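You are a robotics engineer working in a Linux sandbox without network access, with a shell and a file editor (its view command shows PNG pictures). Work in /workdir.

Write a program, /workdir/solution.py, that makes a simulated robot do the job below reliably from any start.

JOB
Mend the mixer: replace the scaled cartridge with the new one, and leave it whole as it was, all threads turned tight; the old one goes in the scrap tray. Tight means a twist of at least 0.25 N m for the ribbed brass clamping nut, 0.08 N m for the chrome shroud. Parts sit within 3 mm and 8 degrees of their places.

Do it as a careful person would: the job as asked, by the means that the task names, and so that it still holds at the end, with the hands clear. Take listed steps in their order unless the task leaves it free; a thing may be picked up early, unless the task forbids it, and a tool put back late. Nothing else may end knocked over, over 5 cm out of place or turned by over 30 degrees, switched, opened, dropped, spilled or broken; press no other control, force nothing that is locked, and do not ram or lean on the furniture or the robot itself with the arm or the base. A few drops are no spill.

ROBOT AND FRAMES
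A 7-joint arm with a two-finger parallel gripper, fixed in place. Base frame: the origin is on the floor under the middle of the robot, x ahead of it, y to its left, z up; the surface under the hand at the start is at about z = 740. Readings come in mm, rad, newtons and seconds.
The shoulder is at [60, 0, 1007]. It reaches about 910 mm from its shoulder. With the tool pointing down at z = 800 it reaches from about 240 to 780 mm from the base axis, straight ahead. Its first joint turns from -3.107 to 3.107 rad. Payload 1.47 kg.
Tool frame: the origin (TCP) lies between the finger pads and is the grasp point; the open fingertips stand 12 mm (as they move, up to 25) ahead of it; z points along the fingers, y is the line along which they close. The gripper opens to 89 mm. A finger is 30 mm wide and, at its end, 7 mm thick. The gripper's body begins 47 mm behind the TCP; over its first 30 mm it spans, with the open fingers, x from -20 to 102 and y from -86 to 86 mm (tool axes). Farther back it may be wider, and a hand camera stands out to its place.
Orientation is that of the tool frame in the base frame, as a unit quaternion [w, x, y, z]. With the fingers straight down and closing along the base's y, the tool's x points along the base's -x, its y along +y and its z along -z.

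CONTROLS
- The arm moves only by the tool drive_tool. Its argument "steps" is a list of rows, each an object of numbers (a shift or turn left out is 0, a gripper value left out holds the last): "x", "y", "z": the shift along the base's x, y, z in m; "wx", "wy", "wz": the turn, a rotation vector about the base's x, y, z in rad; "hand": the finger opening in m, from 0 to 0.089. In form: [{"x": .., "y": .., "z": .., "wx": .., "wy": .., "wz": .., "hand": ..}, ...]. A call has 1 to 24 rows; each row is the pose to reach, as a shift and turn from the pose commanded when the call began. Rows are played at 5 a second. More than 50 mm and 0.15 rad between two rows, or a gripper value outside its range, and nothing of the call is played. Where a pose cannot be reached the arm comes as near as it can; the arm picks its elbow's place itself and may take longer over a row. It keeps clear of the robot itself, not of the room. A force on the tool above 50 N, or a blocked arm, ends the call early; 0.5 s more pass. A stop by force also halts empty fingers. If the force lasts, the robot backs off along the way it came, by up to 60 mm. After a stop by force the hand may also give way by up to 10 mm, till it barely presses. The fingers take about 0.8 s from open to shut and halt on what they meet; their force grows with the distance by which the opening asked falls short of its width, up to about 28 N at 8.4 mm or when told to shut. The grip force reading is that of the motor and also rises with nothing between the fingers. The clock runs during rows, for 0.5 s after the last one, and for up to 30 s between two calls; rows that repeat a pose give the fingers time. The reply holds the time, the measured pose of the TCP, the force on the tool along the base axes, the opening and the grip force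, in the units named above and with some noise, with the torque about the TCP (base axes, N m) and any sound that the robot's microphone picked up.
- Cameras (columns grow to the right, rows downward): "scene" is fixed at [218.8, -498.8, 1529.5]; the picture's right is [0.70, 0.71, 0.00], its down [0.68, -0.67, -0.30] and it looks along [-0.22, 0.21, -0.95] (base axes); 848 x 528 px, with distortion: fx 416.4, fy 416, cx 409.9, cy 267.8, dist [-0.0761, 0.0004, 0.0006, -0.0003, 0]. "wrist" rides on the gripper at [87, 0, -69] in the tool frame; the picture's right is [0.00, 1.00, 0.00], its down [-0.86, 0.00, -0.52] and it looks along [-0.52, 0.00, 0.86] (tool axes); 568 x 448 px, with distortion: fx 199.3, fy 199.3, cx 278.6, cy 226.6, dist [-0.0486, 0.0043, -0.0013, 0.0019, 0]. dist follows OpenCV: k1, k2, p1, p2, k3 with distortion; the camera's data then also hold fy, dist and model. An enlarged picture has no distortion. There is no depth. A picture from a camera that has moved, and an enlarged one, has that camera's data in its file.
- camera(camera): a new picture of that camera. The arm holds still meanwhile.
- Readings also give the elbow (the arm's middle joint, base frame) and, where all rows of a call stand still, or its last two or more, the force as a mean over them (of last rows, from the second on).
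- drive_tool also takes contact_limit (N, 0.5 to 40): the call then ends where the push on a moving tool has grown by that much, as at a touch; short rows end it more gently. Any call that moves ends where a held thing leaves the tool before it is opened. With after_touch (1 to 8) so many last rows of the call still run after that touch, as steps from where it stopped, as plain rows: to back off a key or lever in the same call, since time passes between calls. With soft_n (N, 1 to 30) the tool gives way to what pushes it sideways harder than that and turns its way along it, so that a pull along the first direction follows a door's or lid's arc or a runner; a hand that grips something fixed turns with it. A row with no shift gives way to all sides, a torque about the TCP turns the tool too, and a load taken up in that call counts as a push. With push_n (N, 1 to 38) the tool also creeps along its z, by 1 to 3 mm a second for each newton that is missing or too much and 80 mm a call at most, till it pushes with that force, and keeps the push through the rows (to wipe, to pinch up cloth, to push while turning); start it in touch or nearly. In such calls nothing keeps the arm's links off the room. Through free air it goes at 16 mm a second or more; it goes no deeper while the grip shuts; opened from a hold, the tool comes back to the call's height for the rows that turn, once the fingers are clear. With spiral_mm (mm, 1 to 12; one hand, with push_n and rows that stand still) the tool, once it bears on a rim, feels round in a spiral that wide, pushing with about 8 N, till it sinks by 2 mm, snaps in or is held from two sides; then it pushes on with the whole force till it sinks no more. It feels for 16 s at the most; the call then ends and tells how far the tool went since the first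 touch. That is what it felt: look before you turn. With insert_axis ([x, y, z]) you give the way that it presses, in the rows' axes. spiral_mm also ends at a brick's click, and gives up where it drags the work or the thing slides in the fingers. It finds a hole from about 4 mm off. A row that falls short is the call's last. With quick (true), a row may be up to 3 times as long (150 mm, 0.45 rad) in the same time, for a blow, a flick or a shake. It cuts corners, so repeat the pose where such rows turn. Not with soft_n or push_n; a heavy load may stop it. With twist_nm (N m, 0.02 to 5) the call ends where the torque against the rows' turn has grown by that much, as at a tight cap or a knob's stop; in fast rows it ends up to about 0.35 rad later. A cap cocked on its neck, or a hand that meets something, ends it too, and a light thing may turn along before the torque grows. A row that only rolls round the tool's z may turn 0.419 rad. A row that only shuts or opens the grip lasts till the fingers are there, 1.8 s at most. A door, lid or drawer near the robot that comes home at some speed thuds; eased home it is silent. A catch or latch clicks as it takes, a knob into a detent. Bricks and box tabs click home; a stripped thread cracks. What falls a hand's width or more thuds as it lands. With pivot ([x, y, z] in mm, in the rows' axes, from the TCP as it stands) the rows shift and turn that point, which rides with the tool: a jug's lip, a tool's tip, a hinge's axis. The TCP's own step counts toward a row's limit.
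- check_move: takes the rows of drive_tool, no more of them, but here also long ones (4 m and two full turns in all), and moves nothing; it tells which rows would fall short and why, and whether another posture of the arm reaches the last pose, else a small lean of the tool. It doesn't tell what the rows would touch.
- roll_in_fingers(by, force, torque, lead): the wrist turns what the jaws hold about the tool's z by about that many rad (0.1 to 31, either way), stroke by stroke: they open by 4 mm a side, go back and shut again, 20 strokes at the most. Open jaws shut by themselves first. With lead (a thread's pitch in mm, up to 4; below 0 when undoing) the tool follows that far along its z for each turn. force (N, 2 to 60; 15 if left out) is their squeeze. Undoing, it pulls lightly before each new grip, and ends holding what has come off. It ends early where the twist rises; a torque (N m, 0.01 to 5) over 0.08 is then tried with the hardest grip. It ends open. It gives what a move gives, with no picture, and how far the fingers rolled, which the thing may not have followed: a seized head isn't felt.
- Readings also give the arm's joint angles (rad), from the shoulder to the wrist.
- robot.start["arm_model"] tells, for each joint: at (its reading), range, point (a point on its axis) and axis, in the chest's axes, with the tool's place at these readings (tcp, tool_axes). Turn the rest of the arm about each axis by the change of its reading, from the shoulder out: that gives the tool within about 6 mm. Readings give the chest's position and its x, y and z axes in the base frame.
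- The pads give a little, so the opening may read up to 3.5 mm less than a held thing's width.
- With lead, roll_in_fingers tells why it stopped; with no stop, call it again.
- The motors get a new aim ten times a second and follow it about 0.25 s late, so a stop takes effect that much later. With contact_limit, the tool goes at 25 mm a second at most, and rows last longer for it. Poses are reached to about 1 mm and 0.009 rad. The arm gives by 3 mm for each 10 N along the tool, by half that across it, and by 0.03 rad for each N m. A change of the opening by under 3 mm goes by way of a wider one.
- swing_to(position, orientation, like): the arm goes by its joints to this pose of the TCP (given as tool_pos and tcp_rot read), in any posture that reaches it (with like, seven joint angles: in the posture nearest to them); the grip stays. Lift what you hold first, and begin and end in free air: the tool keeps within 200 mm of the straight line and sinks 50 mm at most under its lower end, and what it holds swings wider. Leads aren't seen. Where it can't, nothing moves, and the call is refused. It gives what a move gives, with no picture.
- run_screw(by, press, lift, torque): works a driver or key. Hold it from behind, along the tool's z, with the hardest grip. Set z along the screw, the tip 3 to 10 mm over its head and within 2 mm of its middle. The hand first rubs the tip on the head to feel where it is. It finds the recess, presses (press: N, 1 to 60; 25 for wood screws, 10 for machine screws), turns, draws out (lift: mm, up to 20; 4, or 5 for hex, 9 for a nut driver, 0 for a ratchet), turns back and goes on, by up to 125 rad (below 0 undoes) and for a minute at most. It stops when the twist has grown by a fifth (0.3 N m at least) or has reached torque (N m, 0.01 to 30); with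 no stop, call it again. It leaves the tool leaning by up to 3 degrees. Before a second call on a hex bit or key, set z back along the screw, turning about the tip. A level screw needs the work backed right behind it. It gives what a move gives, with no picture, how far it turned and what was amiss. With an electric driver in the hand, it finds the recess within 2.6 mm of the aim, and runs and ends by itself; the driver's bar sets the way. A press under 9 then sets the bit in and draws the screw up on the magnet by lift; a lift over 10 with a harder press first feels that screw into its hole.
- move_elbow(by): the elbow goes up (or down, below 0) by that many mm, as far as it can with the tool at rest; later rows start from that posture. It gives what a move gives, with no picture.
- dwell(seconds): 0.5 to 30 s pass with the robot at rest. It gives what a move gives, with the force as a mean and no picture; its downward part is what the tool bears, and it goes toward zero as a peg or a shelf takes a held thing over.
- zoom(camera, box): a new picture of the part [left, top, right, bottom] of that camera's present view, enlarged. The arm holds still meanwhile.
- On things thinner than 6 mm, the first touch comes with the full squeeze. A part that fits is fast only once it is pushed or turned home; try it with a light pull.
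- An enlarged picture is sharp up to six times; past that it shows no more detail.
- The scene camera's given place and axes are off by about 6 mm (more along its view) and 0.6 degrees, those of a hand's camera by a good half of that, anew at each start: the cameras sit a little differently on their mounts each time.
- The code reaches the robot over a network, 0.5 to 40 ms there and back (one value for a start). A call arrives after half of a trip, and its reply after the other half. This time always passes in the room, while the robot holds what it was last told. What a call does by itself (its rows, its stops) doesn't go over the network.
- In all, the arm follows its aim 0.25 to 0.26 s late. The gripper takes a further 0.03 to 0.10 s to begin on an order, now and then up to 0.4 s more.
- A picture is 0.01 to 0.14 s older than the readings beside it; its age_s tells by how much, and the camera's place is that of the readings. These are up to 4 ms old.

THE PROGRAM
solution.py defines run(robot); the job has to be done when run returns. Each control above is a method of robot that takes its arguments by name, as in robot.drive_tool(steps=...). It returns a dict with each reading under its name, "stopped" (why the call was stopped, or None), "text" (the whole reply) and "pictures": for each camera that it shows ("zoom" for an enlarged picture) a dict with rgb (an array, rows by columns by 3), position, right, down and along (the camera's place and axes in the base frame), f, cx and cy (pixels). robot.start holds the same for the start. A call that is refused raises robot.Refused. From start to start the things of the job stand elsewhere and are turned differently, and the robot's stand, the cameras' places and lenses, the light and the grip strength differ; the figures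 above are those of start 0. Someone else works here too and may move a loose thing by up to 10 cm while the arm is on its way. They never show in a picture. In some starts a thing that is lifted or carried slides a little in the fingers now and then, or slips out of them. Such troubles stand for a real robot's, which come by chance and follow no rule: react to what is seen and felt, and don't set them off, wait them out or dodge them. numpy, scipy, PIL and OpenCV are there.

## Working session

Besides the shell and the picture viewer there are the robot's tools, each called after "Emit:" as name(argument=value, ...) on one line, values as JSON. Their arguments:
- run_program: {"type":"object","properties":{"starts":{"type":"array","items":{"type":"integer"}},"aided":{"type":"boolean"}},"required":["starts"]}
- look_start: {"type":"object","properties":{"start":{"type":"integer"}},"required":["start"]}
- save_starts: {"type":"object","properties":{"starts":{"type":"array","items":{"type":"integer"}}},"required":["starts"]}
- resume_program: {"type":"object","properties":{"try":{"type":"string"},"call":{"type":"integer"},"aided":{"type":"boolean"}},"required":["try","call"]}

Start 0 reads:
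clock: 0.0
tool_pos: [-115.0, -348.7, 1128.9]
tcp_rot: [0.0, 0.0, 1.0, 0.0]
ft_force: [0.6, -0.1, -0.1]
ft_torque: [0.02, 0.0, 0.02]
opening: 88.8
finger_force: 0.0
joint angles: [-2.039, -0.278, 0.002, 1.862, 0.0, 1.557, 1.105]
elbow: [74.2, 25.6, 1303.5]
chest position: [-0.1, 0.1, 1007.2]
chest axes: [[1.0, 0.0, 0.0], [0.0, 1.0, 0.0], [0.0, 0.0, 1.0]]
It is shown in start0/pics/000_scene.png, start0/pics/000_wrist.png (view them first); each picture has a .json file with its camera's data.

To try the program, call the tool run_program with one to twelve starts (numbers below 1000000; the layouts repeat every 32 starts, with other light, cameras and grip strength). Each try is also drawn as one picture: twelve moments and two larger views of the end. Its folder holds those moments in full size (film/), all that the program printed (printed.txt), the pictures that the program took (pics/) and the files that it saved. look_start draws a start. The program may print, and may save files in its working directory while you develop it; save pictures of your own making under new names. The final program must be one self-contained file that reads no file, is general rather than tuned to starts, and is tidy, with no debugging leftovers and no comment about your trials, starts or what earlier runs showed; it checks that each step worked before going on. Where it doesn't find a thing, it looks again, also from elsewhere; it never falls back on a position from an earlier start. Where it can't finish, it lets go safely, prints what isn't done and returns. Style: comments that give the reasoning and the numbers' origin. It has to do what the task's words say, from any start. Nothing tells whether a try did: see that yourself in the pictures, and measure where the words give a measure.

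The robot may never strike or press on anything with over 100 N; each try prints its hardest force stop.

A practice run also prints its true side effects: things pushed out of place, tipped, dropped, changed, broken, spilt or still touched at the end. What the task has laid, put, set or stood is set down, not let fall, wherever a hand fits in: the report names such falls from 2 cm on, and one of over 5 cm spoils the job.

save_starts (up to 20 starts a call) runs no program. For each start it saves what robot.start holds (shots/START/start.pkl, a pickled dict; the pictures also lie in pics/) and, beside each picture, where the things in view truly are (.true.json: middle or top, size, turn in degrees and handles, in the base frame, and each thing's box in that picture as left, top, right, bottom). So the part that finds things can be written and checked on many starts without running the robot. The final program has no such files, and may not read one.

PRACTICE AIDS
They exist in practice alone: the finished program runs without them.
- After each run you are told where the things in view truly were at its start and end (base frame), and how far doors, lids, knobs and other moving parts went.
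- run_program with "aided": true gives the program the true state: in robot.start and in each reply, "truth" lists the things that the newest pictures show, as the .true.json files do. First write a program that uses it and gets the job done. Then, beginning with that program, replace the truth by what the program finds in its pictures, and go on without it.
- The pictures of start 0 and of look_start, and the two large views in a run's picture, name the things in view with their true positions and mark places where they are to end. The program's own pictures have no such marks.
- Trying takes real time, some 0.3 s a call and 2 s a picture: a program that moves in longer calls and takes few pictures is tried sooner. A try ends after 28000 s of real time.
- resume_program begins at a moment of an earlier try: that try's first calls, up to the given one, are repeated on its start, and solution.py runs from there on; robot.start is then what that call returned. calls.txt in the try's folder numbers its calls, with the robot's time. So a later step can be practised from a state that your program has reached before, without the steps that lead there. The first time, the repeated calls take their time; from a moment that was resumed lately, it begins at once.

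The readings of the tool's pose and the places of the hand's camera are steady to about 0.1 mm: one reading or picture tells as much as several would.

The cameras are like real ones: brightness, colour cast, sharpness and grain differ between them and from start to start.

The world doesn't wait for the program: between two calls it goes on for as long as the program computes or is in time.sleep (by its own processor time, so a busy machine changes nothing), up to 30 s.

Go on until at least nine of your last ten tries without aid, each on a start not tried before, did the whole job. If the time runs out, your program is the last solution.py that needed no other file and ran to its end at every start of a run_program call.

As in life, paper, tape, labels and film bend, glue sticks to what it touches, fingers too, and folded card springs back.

```bash
cd /workdir; ls -laR . | head -50; cat start0/pics/*.json; nproc; python3 -V
```

```text
.:
total 16
drwxr-xr-x  4 agent agent 4096 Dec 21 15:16 .
drwxr-xr-x 22 root  root  4096 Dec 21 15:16 ..
drwxr-xr-x  2 agent agent 4096 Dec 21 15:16 pics
drwxr-xr-x  3 agent agent 4096 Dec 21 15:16 start0

./pics:
total 8
drwxr-xr-x 2 agent agent 4096 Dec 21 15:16 .
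drwxr-xr-x 4 agent agent 4096 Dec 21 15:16 ..

./start0:
total 12
drwxr-xr-x 3 agent agent 4096 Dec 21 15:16 .
drwxr-xr-x 4 agent agent 4096 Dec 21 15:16 ..
drwxr-xr-x 2 agent agent 4096 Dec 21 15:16 pics

./start0/pics:
total 764
drwxr-xr-x 2 agent agent   4096 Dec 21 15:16 .
drwxr-xr-x 3 agent agent   4096 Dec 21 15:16 ..
-rw-r--r-- 1 agent agent    275 Jan  1  1970 000_scene.json
-rw-r--r-- 1 agent agent 481784 Jan  1  1970 000_scene.png
-rw-r--r-- 1 agent agent    275 Jan  1  1970 000_wrist.json
-rw-r--r-- 1 agent agent 280233 Jan  1  1970 000_wrist.png
{"position": [218.8, -498.8, 1529.5], "right": [0.6997, 0.7144, 0.0], "down": [0.6811, -0.6671, -0.3019], "along": [-0.2157, 0.2112, -0.9533], "f": 416.4, "cx": 409.9, "cy": 267.8, "fy": 416.0, "dist": [-0.0761, 0.0004, 0.0006, -0.0003, 0], "model": "radial", "age_s": 0.051}{"position": [-202.3, -349.5, 1198.1], "right": [-0.0013, 1.0, -0.0007], "down": [0.8558, 0.0014, 0.5172], "along": [0.5172, 0.0001, -0.8558], "f": 199.3, "cx": 278.6, "cy": 226.6, "fy": 199.3, "dist": [-0.0486, 0.0043, -0.0013, 0.0019, 0], "model": "radial", "age_s": 0.048}2
Python 3.13.15
```

View /workdir/start0/pics/000_scene.png

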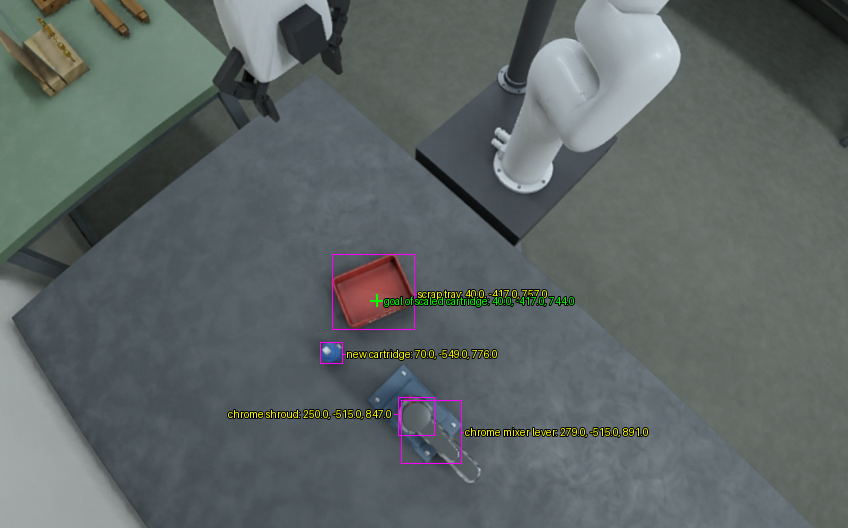

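View /workdir/start0/pics/000_wrist.png

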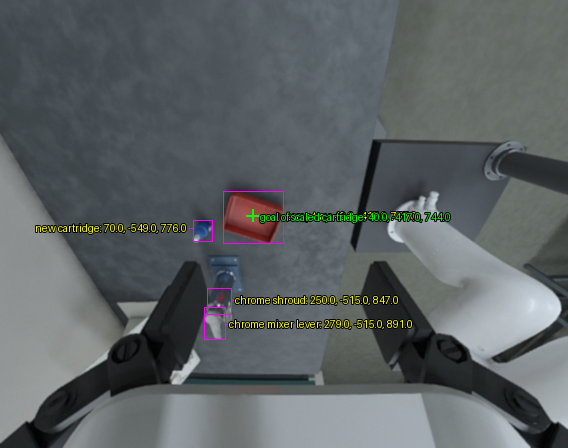

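Emit:
save_starts(starts=[0,1,2,3,4,5,6,7,8,9,10,11,12,13,14,15,16,17,18,19])

```text
shots/0: start.pkl, pics/000_scene.true.json, pics/000_wrist.true.json
shots/1: start.pkl, pics/000_scene.true.json, pics/000_wrist.true.json
shots/2: start.pkl, pics/000_scene.true.json, pics/000_wrist.true.json
shots/3: start.pkl, pics/000_scene.true.json, pics/000_wrist.true.json
shots/4: start.pkl, pics/000_scene.true.json, pics/000_wrist.true.json
shots/5: start.pkl, pics/000_scene.true.json, pics/000_wrist.true.json
shots/6: start.pkl, pics/000_scene.true.json, pics/000_wrist.true.json
shots/7: start.pkl, pics/000_scene.true.json, pics/000_wrist.true.json
shots/8: start.pkl, pics/000_scene.true.json, pics/000_wrist.true.json
shots/9: start.pkl, pics/000_scene.true.json, pics/000_wrist.true.json
shots/10: start.pkl, pics/000_scene.true.json, pics/000_wrist.true.json
shots/11: start.pkl, pics/000_scene.true.json, pics/000_wrist.true.json
shots/12: start.pkl, pics/000_scene.true.json, pics/000_wrist.true.json
shots/13: start.pkl, pics/000_scene.true.json, pics/000_wrist.true.json
shots/14: start.pkl, pics/000_scene.true.json, pics/000_wrist.true.json
shots/15: start.pkl, pics/000_scene.true.json, pics/000_wrist.true.json
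shots/16: start.pkl, pics/000_scene.true.json, pics/000_wrist.true.json
shots/17: start.pkl, pics/000_scene.true.json, pics/000_wrist.true.json
shots/18: start.pkl, pics/000_scene.true.json, pics/000_wrist.true.json
shots/19: start.pkl, pics/000_scene.true.json, pics/000_wrist.true.json
```

Emit:
look_start(start=1)

```text
clock: 0.0
tool_pos: [245.2, 398.6, 1109.9]
tcp_rot: [0.0, 0.0, 1.0, 0.0]
ft_force: [0.4, -0.4, -0.9]
ft_torque: [0.0, -0.01, 0.0]
opening: 88.7
finger_force: 0.0
joint angles: [1.129, -0.122, 0.007, 1.766, 0.0, 1.499, -2.007]
elbow: [66.6, 15.7, 1305.3]
chest position: [0.0, -0.1, 1007.0]
chest axes: [[1.0, 0.0, 0.0], [0.0, 1.0, 0.0], [0.0, 0.0, 1.0]]
pictures: runs/002_start1/pics/000_scene.png, runs/002_start1/pics/000_wrist.png
```

```bash
cd /workdir; cat shots/0/pics/000_scene.true.json; echo; cat shots/0/pics/000_wrist.true.json; echo; python3 -c "
import pickle
d=pickle.load(open('shots/0/start.pkl','rb'))
for k,v in d.items():
    if k=='pictures':
        for c,p in v.items(): print(c,{a:(b if a!='rgb' else b.shape) for a,b in p.items()})
    else: print(k,repr(v))
"
```

```text
{"time_s": 0.0, "things": [{"name": "new cartridge", "centre": [70.0, -549.0, 776.0], "size": [35.0, 38.0, 72.0], "yaw": 177.0, "tilt": 0, "foot_top_z": [740.0, 812.0], "box": [320, 342, 342, 363]}, {"name": "chrome mixer lever", "centre": [279.0, -515.0, 891.0], "size": [101.0, 43.0, 31.0], "yaw": -180.0, "tilt": 3, "foot_top_z": [872.0, 909.0], "box": [401, 400, 461, 463]}, {"name": "chrome shroud", "centre": [250.0, -515.0, 847.0], "size": [53.0, 53.0, 54.0], "yaw": 180.0, "tilt": 0, "foot_top_z": [820.0, 875.0], "box": [398, 397, 434, 435]}, {"name": "scrap", "top": [40.0, -417.0, 744.0], "size": [124.0, 94.0], "yaw": 69.0}, {"name": "scrap tray", "centre": [40.0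, -417.0, 757.0], "size": [130.0, 100.0, 35.0], "yaw": 69.0, "tilt": 0, "foot_top_z": [740.0, 775.0], "box": [332, 254, 414, 329]}]}
{"time_s": 0.0, "things": [{"name": "new cartridge", "centre": [70.0, -549.0, 776.0], "size": [35.0, 38.0, 72.0], "yaw": 177.0, "tilt": 0, "foot_top_z": [740.0, 812.0], "box": [193, 220, 212, 241]}, {"name": "chrome mixer lever", "centre": [279.0, -515.0, 891.0], "size": [101.0, 43.0, 31.0], "yaw": -180.0, "tilt": 3, "foot_top_z": [872.0, 909.0], "box": [204, 307, 225, 339]}, {"name": "chrome shroud", "centre": [250.0, -515.0, 847.0], "size": [53.0, 53.0, 54.0], "yaw": 180.0, "tilt": 0, "foot_top_z": [820.0, 875.0], "box": [207, 288, 231, 314]}, {"name": "scrap", "top": [40.0, -417.0, 744.0], "size": [124.0, 94.0], "yaw": 69.0}, {"name": "scrap tray", "centre": [40.0, -417.0, 757.0], "size": [130.0, 100.0, 35.0], "yaw": 69.0, "tilt": 0, "foot_top_z": [740.0, 775.0], "box": [223, 191, 283, 243]}]}
stopped None
text 'clock: 0.0\ntool_pos: [-115.0, -348.7, 1128.9]\ntcp_rot: [0.0, 0.0, 1.0, 0.0]\nft_force: [0.6, -0.1, -0.1]\nft_torque: [0.02, 0.0, 0.02]\nopening: 88.8\nfinger_force: 0.0\njoint angles: [-2.039, -0.278, 0.002, 1.862, 0.0, 1.557, 1.105]\nelbow: [74.2, 25.6, 1303.5]\nchest position: [-0.1, 0.1, 1007.2]\nchest axes: [[1.0, 0.0, 0.0], [0.0, 1.0, 0.0], [0.0, 0.0, 1.0]]'
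clock 0.0
tool_pos [-115.0, -348.7, 1128.9]
tcp_rot [0.0, 0.0, 1.0, 0.0]
ft_force [0.6, -0.1, -0.1]
ft_torque [0.02, 0.0, 0.02]
opening 88.8
finger_force 0.0
joint angles [-2.039, -0.278, 0.002, 1.862, 0.0, 1.557, 1.105]
elbow [74.2, 25.6, 1303.5]
chest position [-0.1, 0.1, 1007.2]
chest axes [[1.0, 0.0, 0.0], [0.0, 1.0, 0.0], [0.0, 0.0, 1.0]]
scene {'position': array([ 218.8, -498.8, 1529.5]), 'right': array([0.6997, 0.7144, 0.    ]), 'down': array([ 0.6811, -0.6671, -0.3019]), 'along': array([-0.2157,  0.2112, -0.9533]), 'f': 416.4, 'cx': 409.9, 'cy': 267.8, 'fy': 416.0, 'dist': array([-0.0761,  0.0004,  0.0006, -0.0003,  0.    ]), 'model': 'radial', 'age_s': 0.051, 'rgb': (528, 848, 3)}
wrist {'position': array([-202.3, -349.5, 1198.1]), 'right': array([-1.3e-03,  1.0e+00, -7.0e-04]), 'down': array([0.8558, 0.0014, 0.5172]), 'along': array([ 5.172e-01,  1.000e-04, -8.558e-01]), 'f': 199.3, 'cx': 278.6, 'cy': 226.6, 'fy': 199.3, 'dist': array([-0.0486,  0.0043, -0.0013,  0.0019,  0.    ]), 'model': 'radial', 'age_s': 0.048, 'rgb': (448, 568, 3)}
arm_model {'at': [-2.03802, -0.27698, 0.00175, 1.86244, 0.00035, 1.55596, 1.10514], 'range': [[-3.05433, 3.05433], [-2.02458, 2.05949], [-3.05433, 3.05433], [-0.05236, 3.15905], [-3.05433, 3.05433], [-1.65806, 3.10669], [-3.05433, 3.05433]], 'point': [[60.0, 0.0, 0.0], [60.0, 0.0, 0.0], [96.1, 71.5, 281.8], [73.4, 26.4, 296.2], [-80.8, -280.7, 368.6], [-80.8, -280.7, 368.6], [-115.0, -348.6, 271.6]], 'axis': [[0.0, 0.0, 1.0], [0.8928, -0.4504, 0.0], [0.1231, 0.2441, 0.9619], [0.8935, -0.449, -0.0005], [-0.4489, -0.8934, -0.0148], [0.8935, -0.449, 0.0], [0.0, 0.0, -1.0]], 'slides': [False, False, False, False, False, False, False], 'tcp': [-115.0, -348.6, 121.8], 'tool_axes': [[-1.0, 0.0, 0.0], [0.0, 1.0, 0.0], [0.0, 0.0, -1.0]]}
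```

View /workdir/runs/002_start1/pics/000_scene.png

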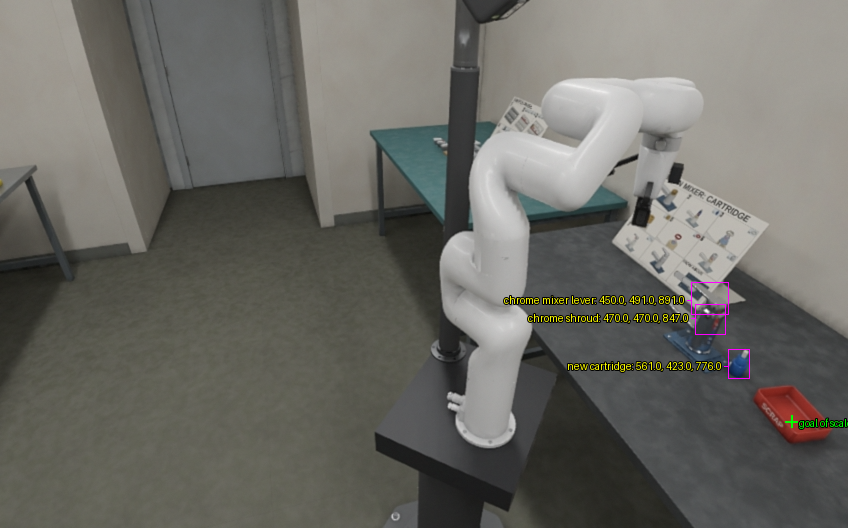

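Emit:
save_starts(starts=[20,21,22,23,24,25,26,27,28,29,30,31])

```text
shots/20: start.pkl, pics/000_scene.true.json, pics/000_wrist.true.json
shots/21: start.pkl, pics/000_scene.true.json, pics/000_wrist.true.json
shots/22: start.pkl, pics/000_scene.true.json, pics/000_wrist.true.json
shots/23: start.pkl, pics/000_scene.true.json, pics/000_wrist.true.json
shots/24: start.pkl, pics/000_scene.true.json, pics/000_wrist.true.json
shots/25: start.pkl, pics/000_scene.true.json, pics/000_wrist.true.json
shots/26: start.pkl, pics/000_scene.true.json, pics/000_wrist.true.json
shots/27: start.pkl, pics/000_scene.true.json, pics/000_wrist.true.json
shots/28: start.pkl, pics/000_scene.true.json, pics/000_wrist.true.json
shots/29: start.pkl, pics/000_scene.true.json, pics/000_wrist.true.json
shots/30: start.pkl, pics/000_scene.true.json, pics/000_wrist.true.json
shots/31: start.pkl, pics/000_scene.true.json, pics/000_wrist.true.json
```

```bash
cd /workdir; mkdir -p v; cat > survey.py <<'E'
import pickle, json, numpy as np, cv2
for g in range(4):
    ims=[]
    for s in range(g*8,g*8+8):
        d=pickle.load(open(f'shots/{s}/start.pkl','rb'))
        a=cv2.resize(d['pictures']['scene']['rgb'],(600,374),interpolation=cv2.INTER_AREA)
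        b=cv2.resize(d['pictures']['wrist']['rgb'],(474,374),interpolation=cv2.INTER_AREA)
        im=np.hstack([a,b]).copy(); cv2.putText(im,str(s),(5,25),0,0.9,(255,255,0),2); ims.append(im)
    m=np.vstack([np.hstack(ims[i:i+2]) for i in range(0,8,2)])
    cv2.imwrite(f'v/survey{g}.png',m[...,::-1])
for s in range(32):
    d=pickle.load(open(f'shots/{s}/start.pkl','rb'))
    T={}
    for c in('scene','wrist'):
        for t in json.load(open(f'shots/{s}/pics/000_{c}.true.json'))['things']: T[t['name']]=t
    print(s,'tcp',d['tool_pos'],d['tcp_rot'],'cam',d['pictures']['scene']['position'], d['pictures']['scene']['rgb'].shape, d['pictures']['wrist']['rgb'].shape, d['pictures']['wrist']['f'])
    for n,t in T.items():
        if n!='scrap': print('    ',n,t.get('centre'),t['size'],t['yaw'],t.get('tilt'),t.get('foot_top_z'))
E
python3 survey.py
```

```text
0 tcp [-115.0, -348.7, 1128.9] [0.0, 0.0, 1.0, 0.0] cam [ 218.8 -498.8 1529.5] (528, 848, 3) (448, 568, 3) 199.3
     new cartridge [70.0, -549.0, 776.0] [35.0, 38.0, 72.0] 177.0 0 [740.0, 812.0]
     chrome mixer lever [279.0, -515.0, 891.0] [101.0, 43.0, 31.0] -180.0 3 [872.0, 909.0]
     chrome shroud [250.0, -515.0, 847.0] [53.0, 53.0, 54.0] 180.0 0 [820.0, 875.0]
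     scrap tray [40.0, -417.0, 757.0] [130.0, 100.0, 35.0] 69.0 0 [740.0, 775.0]
1 tcp [245.2, 398.6, 1109.9] [0.0, 0.0, 1.0, 0.0] cam [ 217.7 -645.6 1532. ] (528, 848, 3) (448, 568, 3) 199.3
     new cartridge [561.0, 423.0, 776.0] [35.0, 38.0, 72.0] -116.0 0 [740.0, 812.0]
     chrome mixer lever [450.0, 491.0, 891.0] [101.0, 43.0, 31.0] -45.0 3 [872.0, 909.0]
     chrome shroud [470.0, 470.0, 847.0] [53.0, 53.0, 54.0] -45.0 0 [820.0, 875.0]
2 tcp [134.1, -451.5, 1039.1] [0.0, 0.0, 1.0, 0.0] cam [ 398.7  495.7 1531.3] (528, 848, 3) (448, 568, 3) 199.3
     new cartridge [274.0, -606.0, 776.0] [35.0, 38.0, 72.0] -1.0 0 [740.0, 812.0]
     chrome mixer lever [379.0, -515.0, 891.0] [101.0, 43.0, 31.0] -180.0 3 [872.0, 909.0]
     chrome shroud [350.0, -515.0, 847.0] [53.0, 53.0, 54.0] 180.0 0 [820.0, 875.0]
     scrap tray [57.0, -535.0, 757.0] [130.0, 100.0, 35.0] 175.0 0 [740.0, 775.0]
3 tcp [449.7, -68.3, 1090.2] [0.0, -0.001, 1.0, 0.0] cam [  53.5 -499.1 1530.5] (528, 848, 3) (448, 568, 3) 199.3
     new cartridge [415.0, 219.0, 776.0] [35.0, 38.0, 72.0] 45.0 0 [740.0, 812.0]
     chrome mixer lever [565.0, 429.0, 891.0] [101.0, 43.0, 31.0] -90.0 3 [872.0, 909.0]
     chrome shroud [565.0, 400.0, 847.0] [53.0, 53.0, 54.0] -90.0 0 [820.0, 875.0]
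4 tcp [393.8, -156.6, 1104.2] [0.0, 0.0, 1.0, 0.0] cam [ 219.1 -648.  1529.6] (528, 848, 3) (448, 568, 3) 199.3
     new cartridge [377.0, -585.0, 776.0] [35.0, 38.0, 72.0] -146.0 0 [740.0, 812.0]
     chrome mixer lever [350.0, -520.0, 891.0] [101.0, 43.0, 31.0] -135.0 3 [872.0, 909.0]
     chrome shroud [329.0, -541.0, 847.0] [53.0, 53.0, 54.0] -135.0 0 [820.0, 875.0]
5 tcp [202.2, 444.5, 1104.9] [0.0, 0.0, 1.0, 0.0] cam [ 402.8 -494.6 1531.3] (528, 848, 3) (448, 568, 3) 199.3
     new cartridge [452.0, 411.0, 776.0] [35.0, 38.0, 72.0] 107.0 0 [740.0, 812.0]
     chrome mixer lever [565.0, 479.0, 891.0] [101.0, 43.0, 31.0] -90.0 3 [872.0, 909.0]
     chrome shroud [565.0, 450.0, 847.0] [53.0, 53.0, 54.0] -90.0 0 [820.0, 875.0]
6 tcp [218.4, 331.2, 1039.7] [0.0, 0.0, 1.0, 0.0] cam [ 223.3 -646.5 1531.8] (528, 848, 3) (448, 568, 3) 199.3
     new cartridge [503.0, 351.0, 776.0] [35.0, 38.0, 72.0] -87.0 0 [740.0, 812.0]
     chrome mixer lever [615.0, 380.0, 891.0] [101.0, 43.0, 31.0] -90.0 3 [872.0, 909.0]
     chrome shroud [615.0, 350.0, 847.0] [53.0, 53.0, 54.0] -90.0 0 [820.0, 875.0]
7 tcp [377.2, 377.9, 1088.1] [0.0, 0.0, 1.0, 0.0] cam [ 398.4 -645.4 1371.8] (528, 848, 3) (448, 568, 3) 199.3
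     new cartridge [725.0, 274.0, 776.0] [35.0, 38.0, 72.0] 12.0 0 [740.0, 812.0]
     chrome mixer lever [615.0, 279.0, 891.0] [101.0, 43.0, 31.0] -90.0 3 [872.0, 909.0]
     chrome shroud [615.0, 250.0, 847.0] [53.0, 53.0, 54.0] -90.0 0 [820.0, 875.0]
8 tcp [448.3, -212.1, 1076.0] [0.0, 0.0, 1.0, 0.0] cam [  53.6  497.2 1371.4] (528, 848, 3) (448, 568, 3) 199.3
     new cartridge [448.0, -436.0, 776.0] [35.0, 38.0, 72.0] 141.0 0 [740.0, 812.0]
     chrome mixer lever [562.0, -308.0, 891.0] [101.0, 43.0, 31.0] -135.0 3 [872.0, 909.0]
     chrome shroud [541.0, -329.0, 847.0] [53.0, 53.0, 54.0] -135.0 0 [820.0, 875.0]
9 tcp [423.7, -141.7, 1121.8] [0.0, -0.001, 1.0, 0.0] cam [ 401.8 -645.3 1372.1] (528, 848, 3) (448, 568, 3) 199.3
     new cartridge [408.0, 191.0, 776.0] [35.0, 38.0, 72.0] 164.0 0 [740.0, 812.0]
     chrome mixer lever [565.0, 379.0, 891.0] [101.0, 43.0, 31.0] -90.0 3 [872.0, 909.0]
     chrome shroud [565.0, 350.0, 847.0] [53.0, 53.0, 54.0] -90.0 0 [820.0, 875.0]
10 tcp [415.9, 125.9, 1066.9] [0.0, 0.0, 1.0, 0.0] cam [ 397.4 -643.5 1370.2] (528, 848, 3) (448, 568, 3) 199.3
     new cartridge [521.0, 117.0, 776.0] [35.0, 38.0, 72.0] -45.0 0 [740.0, 812.0]
     chrome mixer lever [615.0, 280.0, 891.0] [101.0, 43.0, 31.0] -90.0 3 [872.0, 909.0]
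     chrome shroud [615.0, 250.0, 847.0] [53.0, 53.0, 54.0] -90.0 0 [820.0, 875.0]
11 tcp [404.0, 100.0, 1084.0] [0.0, 0.0, 1.0, 0.0] cam [ 403.4 -496.4 1371.9] (528, 848, 3) (448, 568, 3) 199.3
     new cartridge [450.0, 135.0, 776.0] [35.0, 38.0, 72.0] 45.0 0 [740.0, 812.0]
     chrome mixer lever [565.0, 329.0, 891.0] [101.0, 43.0, 31.0] -90.0 3 [872.0, 909.0]
     chrome shroud [565.0, 300.0, 847.0] [53.0, 53.0, 54.0] -90.0 0 [820.0, 875.0]
     scrap tray [620.0, 11.0, 757.0] [130.0, 100.0, 35.0] -77.0 0 [740.0, 775.0]
12 tcp [353.8, -332.1, 1062.2] [0.0, 0.0, 1.0, 0.0] cam [ 397.4  497.2 1530.6] (528, 848, 3) (448, 568, 3) 199.3
     new cartridge [187.0, -487.0, 776.0] [35.0, 38.0, 72.0] 89.0 0 [740.0, 812.0]
     chrome mixer lever [429.0, -515.0, 891.0] [101.0, 43.0, 31.0] -180.0 3 [872.0, 909.0]
     chrome shroud [400.0, -515.0, 847.0] [53.0, 53.0, 54.0] 180.0 0 [820.0, 875.0]
13 tcp [342.5, -327.3, 1039.7] [0.0, 0.0, 1.0, 0.0] cam [ 218.6 -648.7 1529.5] (528, 848, 3) (448, 568, 3) 199.3
     new cartridge [113.0, -646.0, 776.0] [35.0, 38.0, 72.0] 81.0 0 [740.0, 812.0]
     chrome mixer lever [279.0, -615.0, 891.0] [101.0, 43.0, 31.0] -180.0 3 [872.0, 909.0]
     chrome shroud [250.0, -615.0, 847.0] [53.0, 53.0, 54.0] 180.0 0 [820.0, 875.0]
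14 tcp [390.8, -27.9, 1093.3] [0.0, 0.0, 1.0, 0.0] cam [  54.7 -648.5 1371.8] (528, 848, 3) (448, 568, 3) 199.3
     new cartridge [497.0, 267.0, 776.0] [35.0, 38.0, 72.0] 23.0 0 [740.0, 812.0]
     chrome mixer lever [565.0, 429.0, 891.0] [101.0, 43.0, 31.0] -90.0 3 [872.0, 909.0]
     chrome shroud [565.0, 400.0, 847.0] [53.0, 53.0, 54.0] -90.0 0 [820.0, 875.0]
15 tcp [467.7, -12.5, 1045.6] [0.0, 0.0, 1.0, 0.0] cam [ 222.3 -647.8 1530.3] (528, 848, 3) (448, 568, 3) 199.3
     new cartridge [618.0, -380.0, 776.0] [35.0, 38.0, 72.0] 149.0 0 [740.0, 812.0]
     chrome mixer lever [668.0, -202.0, 891.0] [101.0, 43.0, 31.0] -135.0 3 [872.0, 909.0]
     chrome shroud [647.0, -223.0, 847.0] [53.0, 53.0, 54.0] -135.0 0 [820.0, 875.0]
     scrap tray [457.0, -332.0, 757.0] [130.0, 100.0, 35.0] -107.0 0 [740.0, 775.0]
16 tcp [319.3, -299.0, 1041.5] [0.0, 0.0, 1.0, 0.0] cam [ 397.3 -500.6 1369.9] (528, 848, 3) (448, 568, 3) 199.3
     new cartridge [183.0, -437.0, 776.0] [35.0, 38.0, 72.0] -68.0 0 [740.0, 812.0]
     chrome mixer lever [329.0, -515.0, 891.0] [101.0, 43.0, 31.0] -180.0 3 [872.0, 909.0]
     chrome shroud [300.0, -515.0, 847.0] [53.0, 53.0, 54.0] 180.0 0 [820.0, 875.0]
17 tcp [430.2, -81.3, 1111.0] [0.0, 0.0, 1.0, 0.0] cam [  49.3 -645.3 1371.6] (528, 848, 3) (448, 568, 3) 199.3
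     new cartridge [578.0, 194.0, 776.0] [35.0, 38.0, 72.0] -59.0 0 [740.0, 812.0]
     chrome mixer lever [615.0, 329.0, 891.0] [101.0, 43.0, 31.0] -90.0 3 [872.0, 909.0]
     chrome shroud [615.0, 300.0, 847.0] [53.0, 53.0, 54.0] -90.0 0 [820.0, 875.0]
18 tcp [-18.2, -492.2, 1115.6] [0.0, 0.0, 1.0, 0.0] cam [ 398.8 -503.5 1530.5] (528, 848, 3) (448, 568, 3) 199.3
     new cartridge [158.0, -515.0, 776.0] [35.0, 38.0, 72.0] -144.0 0 [740.0, 812.0]
     chrome mixer lever [329.0, -515.0, 891.0] [101.0, 43.0, 31.0] -180.0 3 [872.0, 909.0]
     chrome shroud [300.0, -515.0, 847.0] [53.0, 53.0, 54.0] 180.0 0 [820.0, 875.0]
     scrap tray [96.0, -648.0, 757.0] [130.0, 100.0, 35.0] -64.0 0 [740.0, 775.0]
19 tcp [480.3, 225.3, 1130.9] [0.0, 0.0, 1.0, 0.0] cam [ 398.5 -495.4 1371.7] (528, 848, 3) (448, 568, 3) 199.3
     new cartridge [542.0, 392.0, 776.0] [35.0, 38.0, 72.0] -66.0 0 [740.0, 812.0]
     chrome mixer lever [615.0, 380.0, 891.0] [101.0, 43.0, 31.0] -90.0 3 [872.0, 909.0]
     chrome shroud [615.0, 350.0, 847.0] [53.0, 53.0, 54.0] -90.0 0 [820.0, 875.0]
     scrap tray [685.0, 180.0, 757.0] [130.0, 100.0, 35.0] -158.0 0 [740.0, 775.0]
20 tcp [249.2, -340.8, 1070.5] [0.0, 0.0, 1.0, 0.0] cam [ 222.6  495.5 1532.5] (528, 848, 3) (448, 568, 3) 199.3
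     new cartridge [266.0, -450.0, 776.0] [35.0, 38.0, 72.0] 164.0 0 [740.0, 812.0]
     chrome mixer lever [379.0, -515.0, 891.0] [101.0, 43.0, 31.0] -180.0 3 [872.0, 909.0]
     chrome shroud [350.0, -515.0, 847.0] [53.0, 53.0, 54.0] 180.0 0 [820.0, 875.0]
     scrap tray [165.0, -598.0, 757.0] [130.0, 100.0, 35.0] 151.0 0 [740.0, 775.0]
21 tcp [264.1, 293.9, 1084.2] [0.0, 0.0, 1.0, 0.0] cam [ 402.5 -495.9 1371.7] (528, 848, 3) (448, 568, 3) 199.3
     new cartridge [451.0, 402.0, 776.0] [35.0, 38.0, 72.0] 33.0 0 [740.0, 812.0]
     chrome mixer lever [565.0, 379.0, 891.0] [101.0, 43.0, 31.0] -90.0 3 [872.0, 909.0]
     chrome shroud [565.0, 350.0, 847.0] [53.0, 53.0, 54.0] -90.0 0 [820.0, 875.0]
22 tcp [194.2, -409.4, 1074.6] [0.0, 0.0, 1.0, 0.0] cam [ 396.6  646.7 1531.7] (528, 848, 3) (448, 568, 3) 199.3
     new cartridge [341.0, -407.0, 776.0] [35.0, 38.0, 72.0] 158.0 0 [740.0, 812.0]
     chrome mixer lever [379.0, -515.0, 891.0] [101.0, 43.0, 31.0] -180.0 3 [872.0, 909.0]
     chrome shroud [350.0, -515.0, 847.0] [53.0, 53.0, 54.0] 180.0 0 [820.0, 875.0]
     scrap tray [222.0, -396.0, 757.0] [130.0, 100.0, 35.0] -120.0 0 [740.0, 775.0]
23 tcp [448.3, -113.8, 1126.0] [0.0, 0.0, 1.0, 0.0] cam [ 220.5 -646.6 1530.3] (528, 848, 3) (448, 568, 3) 199.3
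     new cartridge [745.0, -278.0, 776.0] [35.0, 38.0, 72.0] -93.0 0 [740.0, 812.0]
     chrome mixer lever [703.0, -167.0, 891.0] [101.0, 43.0, 31.0] -135.0 3 [872.0, 909.0]
     chrome shroud [682.0, -188.0, 847.0] [53.0, 53.0, 54.0] -135.0 0 [820.0, 875.0]
     scrap tray [498.0, -255.0, 757.0] [130.0, 100.0, 35.0] -162.0 0 [740.0, 775.0]
24 tcp [288.1, 423.2, 1028.0] [0.0, 0.0, 1.0, 0.0] cam [ 218.5 -645.8 1371.3] (528, 848, 3) (448, 568, 3) 199.3
     new cartridge [427.0, 309.0, 776.0] [35.0, 38.0, 72.0] -36.0 0 [740.0, 812.0]
     chrome mixer lever [615.0, 380.0, 891.0] [101.0, 43.0, 31.0] -90.0 3 [872.0, 909.0]
     chrome shroud [615.0, 350.0, 847.0] [53.0, 53.0, 54.0] -90.0 0 [820.0, 875.0]
25 tcp [474.7, 244.4, 1080.4] [0.0, 0.0, 1.0, 0.0] cam [  53.4  495.9 1372.5] (528, 848, 3) (448, 568, 3) 199.3
     new cartridge [676.0, 115.0, 776.0] [35.0, 38.0, 72.0] -87.0 0 [740.0, 812.0]
     chrome mixer lever [665.0, 280.0, 891.0] [101.0, 43.0, 31.0] -90.0 3 [872.0, 909.0]
     chrome shroud [665.0, 250.0, 847.0] [53.0, 53.0, 54.0] -90.0 0 [820.0, 875.0]
26 tcp [227.8, 409.7, 1075.3] [0.0, 0.0, 1.0, 0.0] cam [ 399.6 -494.7 1532.8] (528, 848, 3) (448, 568, 3) 199.3
     new cartridge [719.0, 416.0, 776.0] [35.0, 38.0, 72.0] 101.0 0 [740.0, 812.0]
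     chrome mixer lever [565.0, 429.0, 891.0] [101.0, 43.0, 31.0] -90.0 3 [872.0, 909.0]
     chrome shroud [565.0, 400.0, 847.0] [53.0, 53.0, 54.0] -90.0 0 [820.0, 875.0]
27 tcp [383.2, 259.5, 1121.2] [0.0, -0.001, 1.0, 0.0] cam [ 398.7 -644.8 1532.6] (528, 848, 3) (448, 568, 3) 199.3
     new cartridge [509.0, 307.0, 776.0] [35.0, 38.0, 72.0] -131.0 0 [740.0, 812.0]
     chrome mixer lever [615.0, 330.0, 891.0] [101.0, 43.0, 31.0] -90.0 3 [872.0, 909.0]
     chrome shroud [615.0, 300.0, 847.0] [53.0, 53.0, 54.0] -90.0 0 [820.0, 875.0]
28 tcp [394.8, -192.5, 1133.4] [0.0, 0.0, 1.0, 0.0] cam [ 220.4  645.4 1371.5] (528, 848, 3) (448, 568, 3) 199.3
     new cartridge [374.0, -403.0, 776.0] [35.0, 38.0, 72.0] 13.0 0 [740.0, 812.0]
     chrome mixer lever [479.0, -565.0, 891.0] [101.0, 43.0, 31.0] -180.0 3 [872.0, 909.0]
     chrome shroud [450.0, -565.0, 847.0] [53.0, 53.0, 54.0] 180.0 0 [820.0, 875.0]
29 tcp [405.1, 348.2, 1053.8] [0.0, 0.0, 1.0, 0.0] cam [ 221.9 -645.  1532.8] (528, 848, 3) (448, 568, 3) 199.3
     new cartridge [435.0, 211.0, 776.0] [35.0, 38.0, 72.0] -111.0 0 [740.0, 812.0]
     chrome mixer lever [565.0, 479.0, 891.0] [101.0, 43.0, 31.0] -90.0 3 [872.0, 909.0]
     chrome shroud [565.0, 450.0, 847.0] [53.0, 53.0, 54.0] -90.0 0 [820.0, 875.0]
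30 tcp [395.1, -23.0, 1102.5] [0.0, -0.001, 1.0, 0.0] cam [ 402.7 -496.4 1371.4] (528, 848, 3) (448, 568, 3) 199.3
     new cartridge [475.0, 202.0, 776.0] [35.0, 38.0, 72.0] -167.0 0 [740.0, 812.0]
     chrome mixer lever [565.0, 429.0, 891.0] [101.0, 43.0, 31.0] -90.0 3 [872.0, 909.0]
     chrome shroud [565.0, 400.0, 847.0] [53.0, 53.0, 54.0] -90.0 0 [820.0, 875.0]
31 tcp [362.8, 287.1, 1131.9] [0.0, 0.0, 1.0, 0.0] cam [ 220.4 -645.9 1530.9] (528, 848, 3) (448, 568, 3) 199.3
     new cartridge [555.0, 195.0, 776.0] [35.0, 38.0, 72.0] -90.0 0 [740.0, 812.0]
     chrome mixer lever [565.0, 329.0, 891.0] [101.0, 43.0, 31.0] -90.0 3 [872.0, 909.0]
     chrome shroud [565.0, 300.0, 847.0] [53.0, 53.0, 54.0] -90.0 0 [820.0, 875.0]
```

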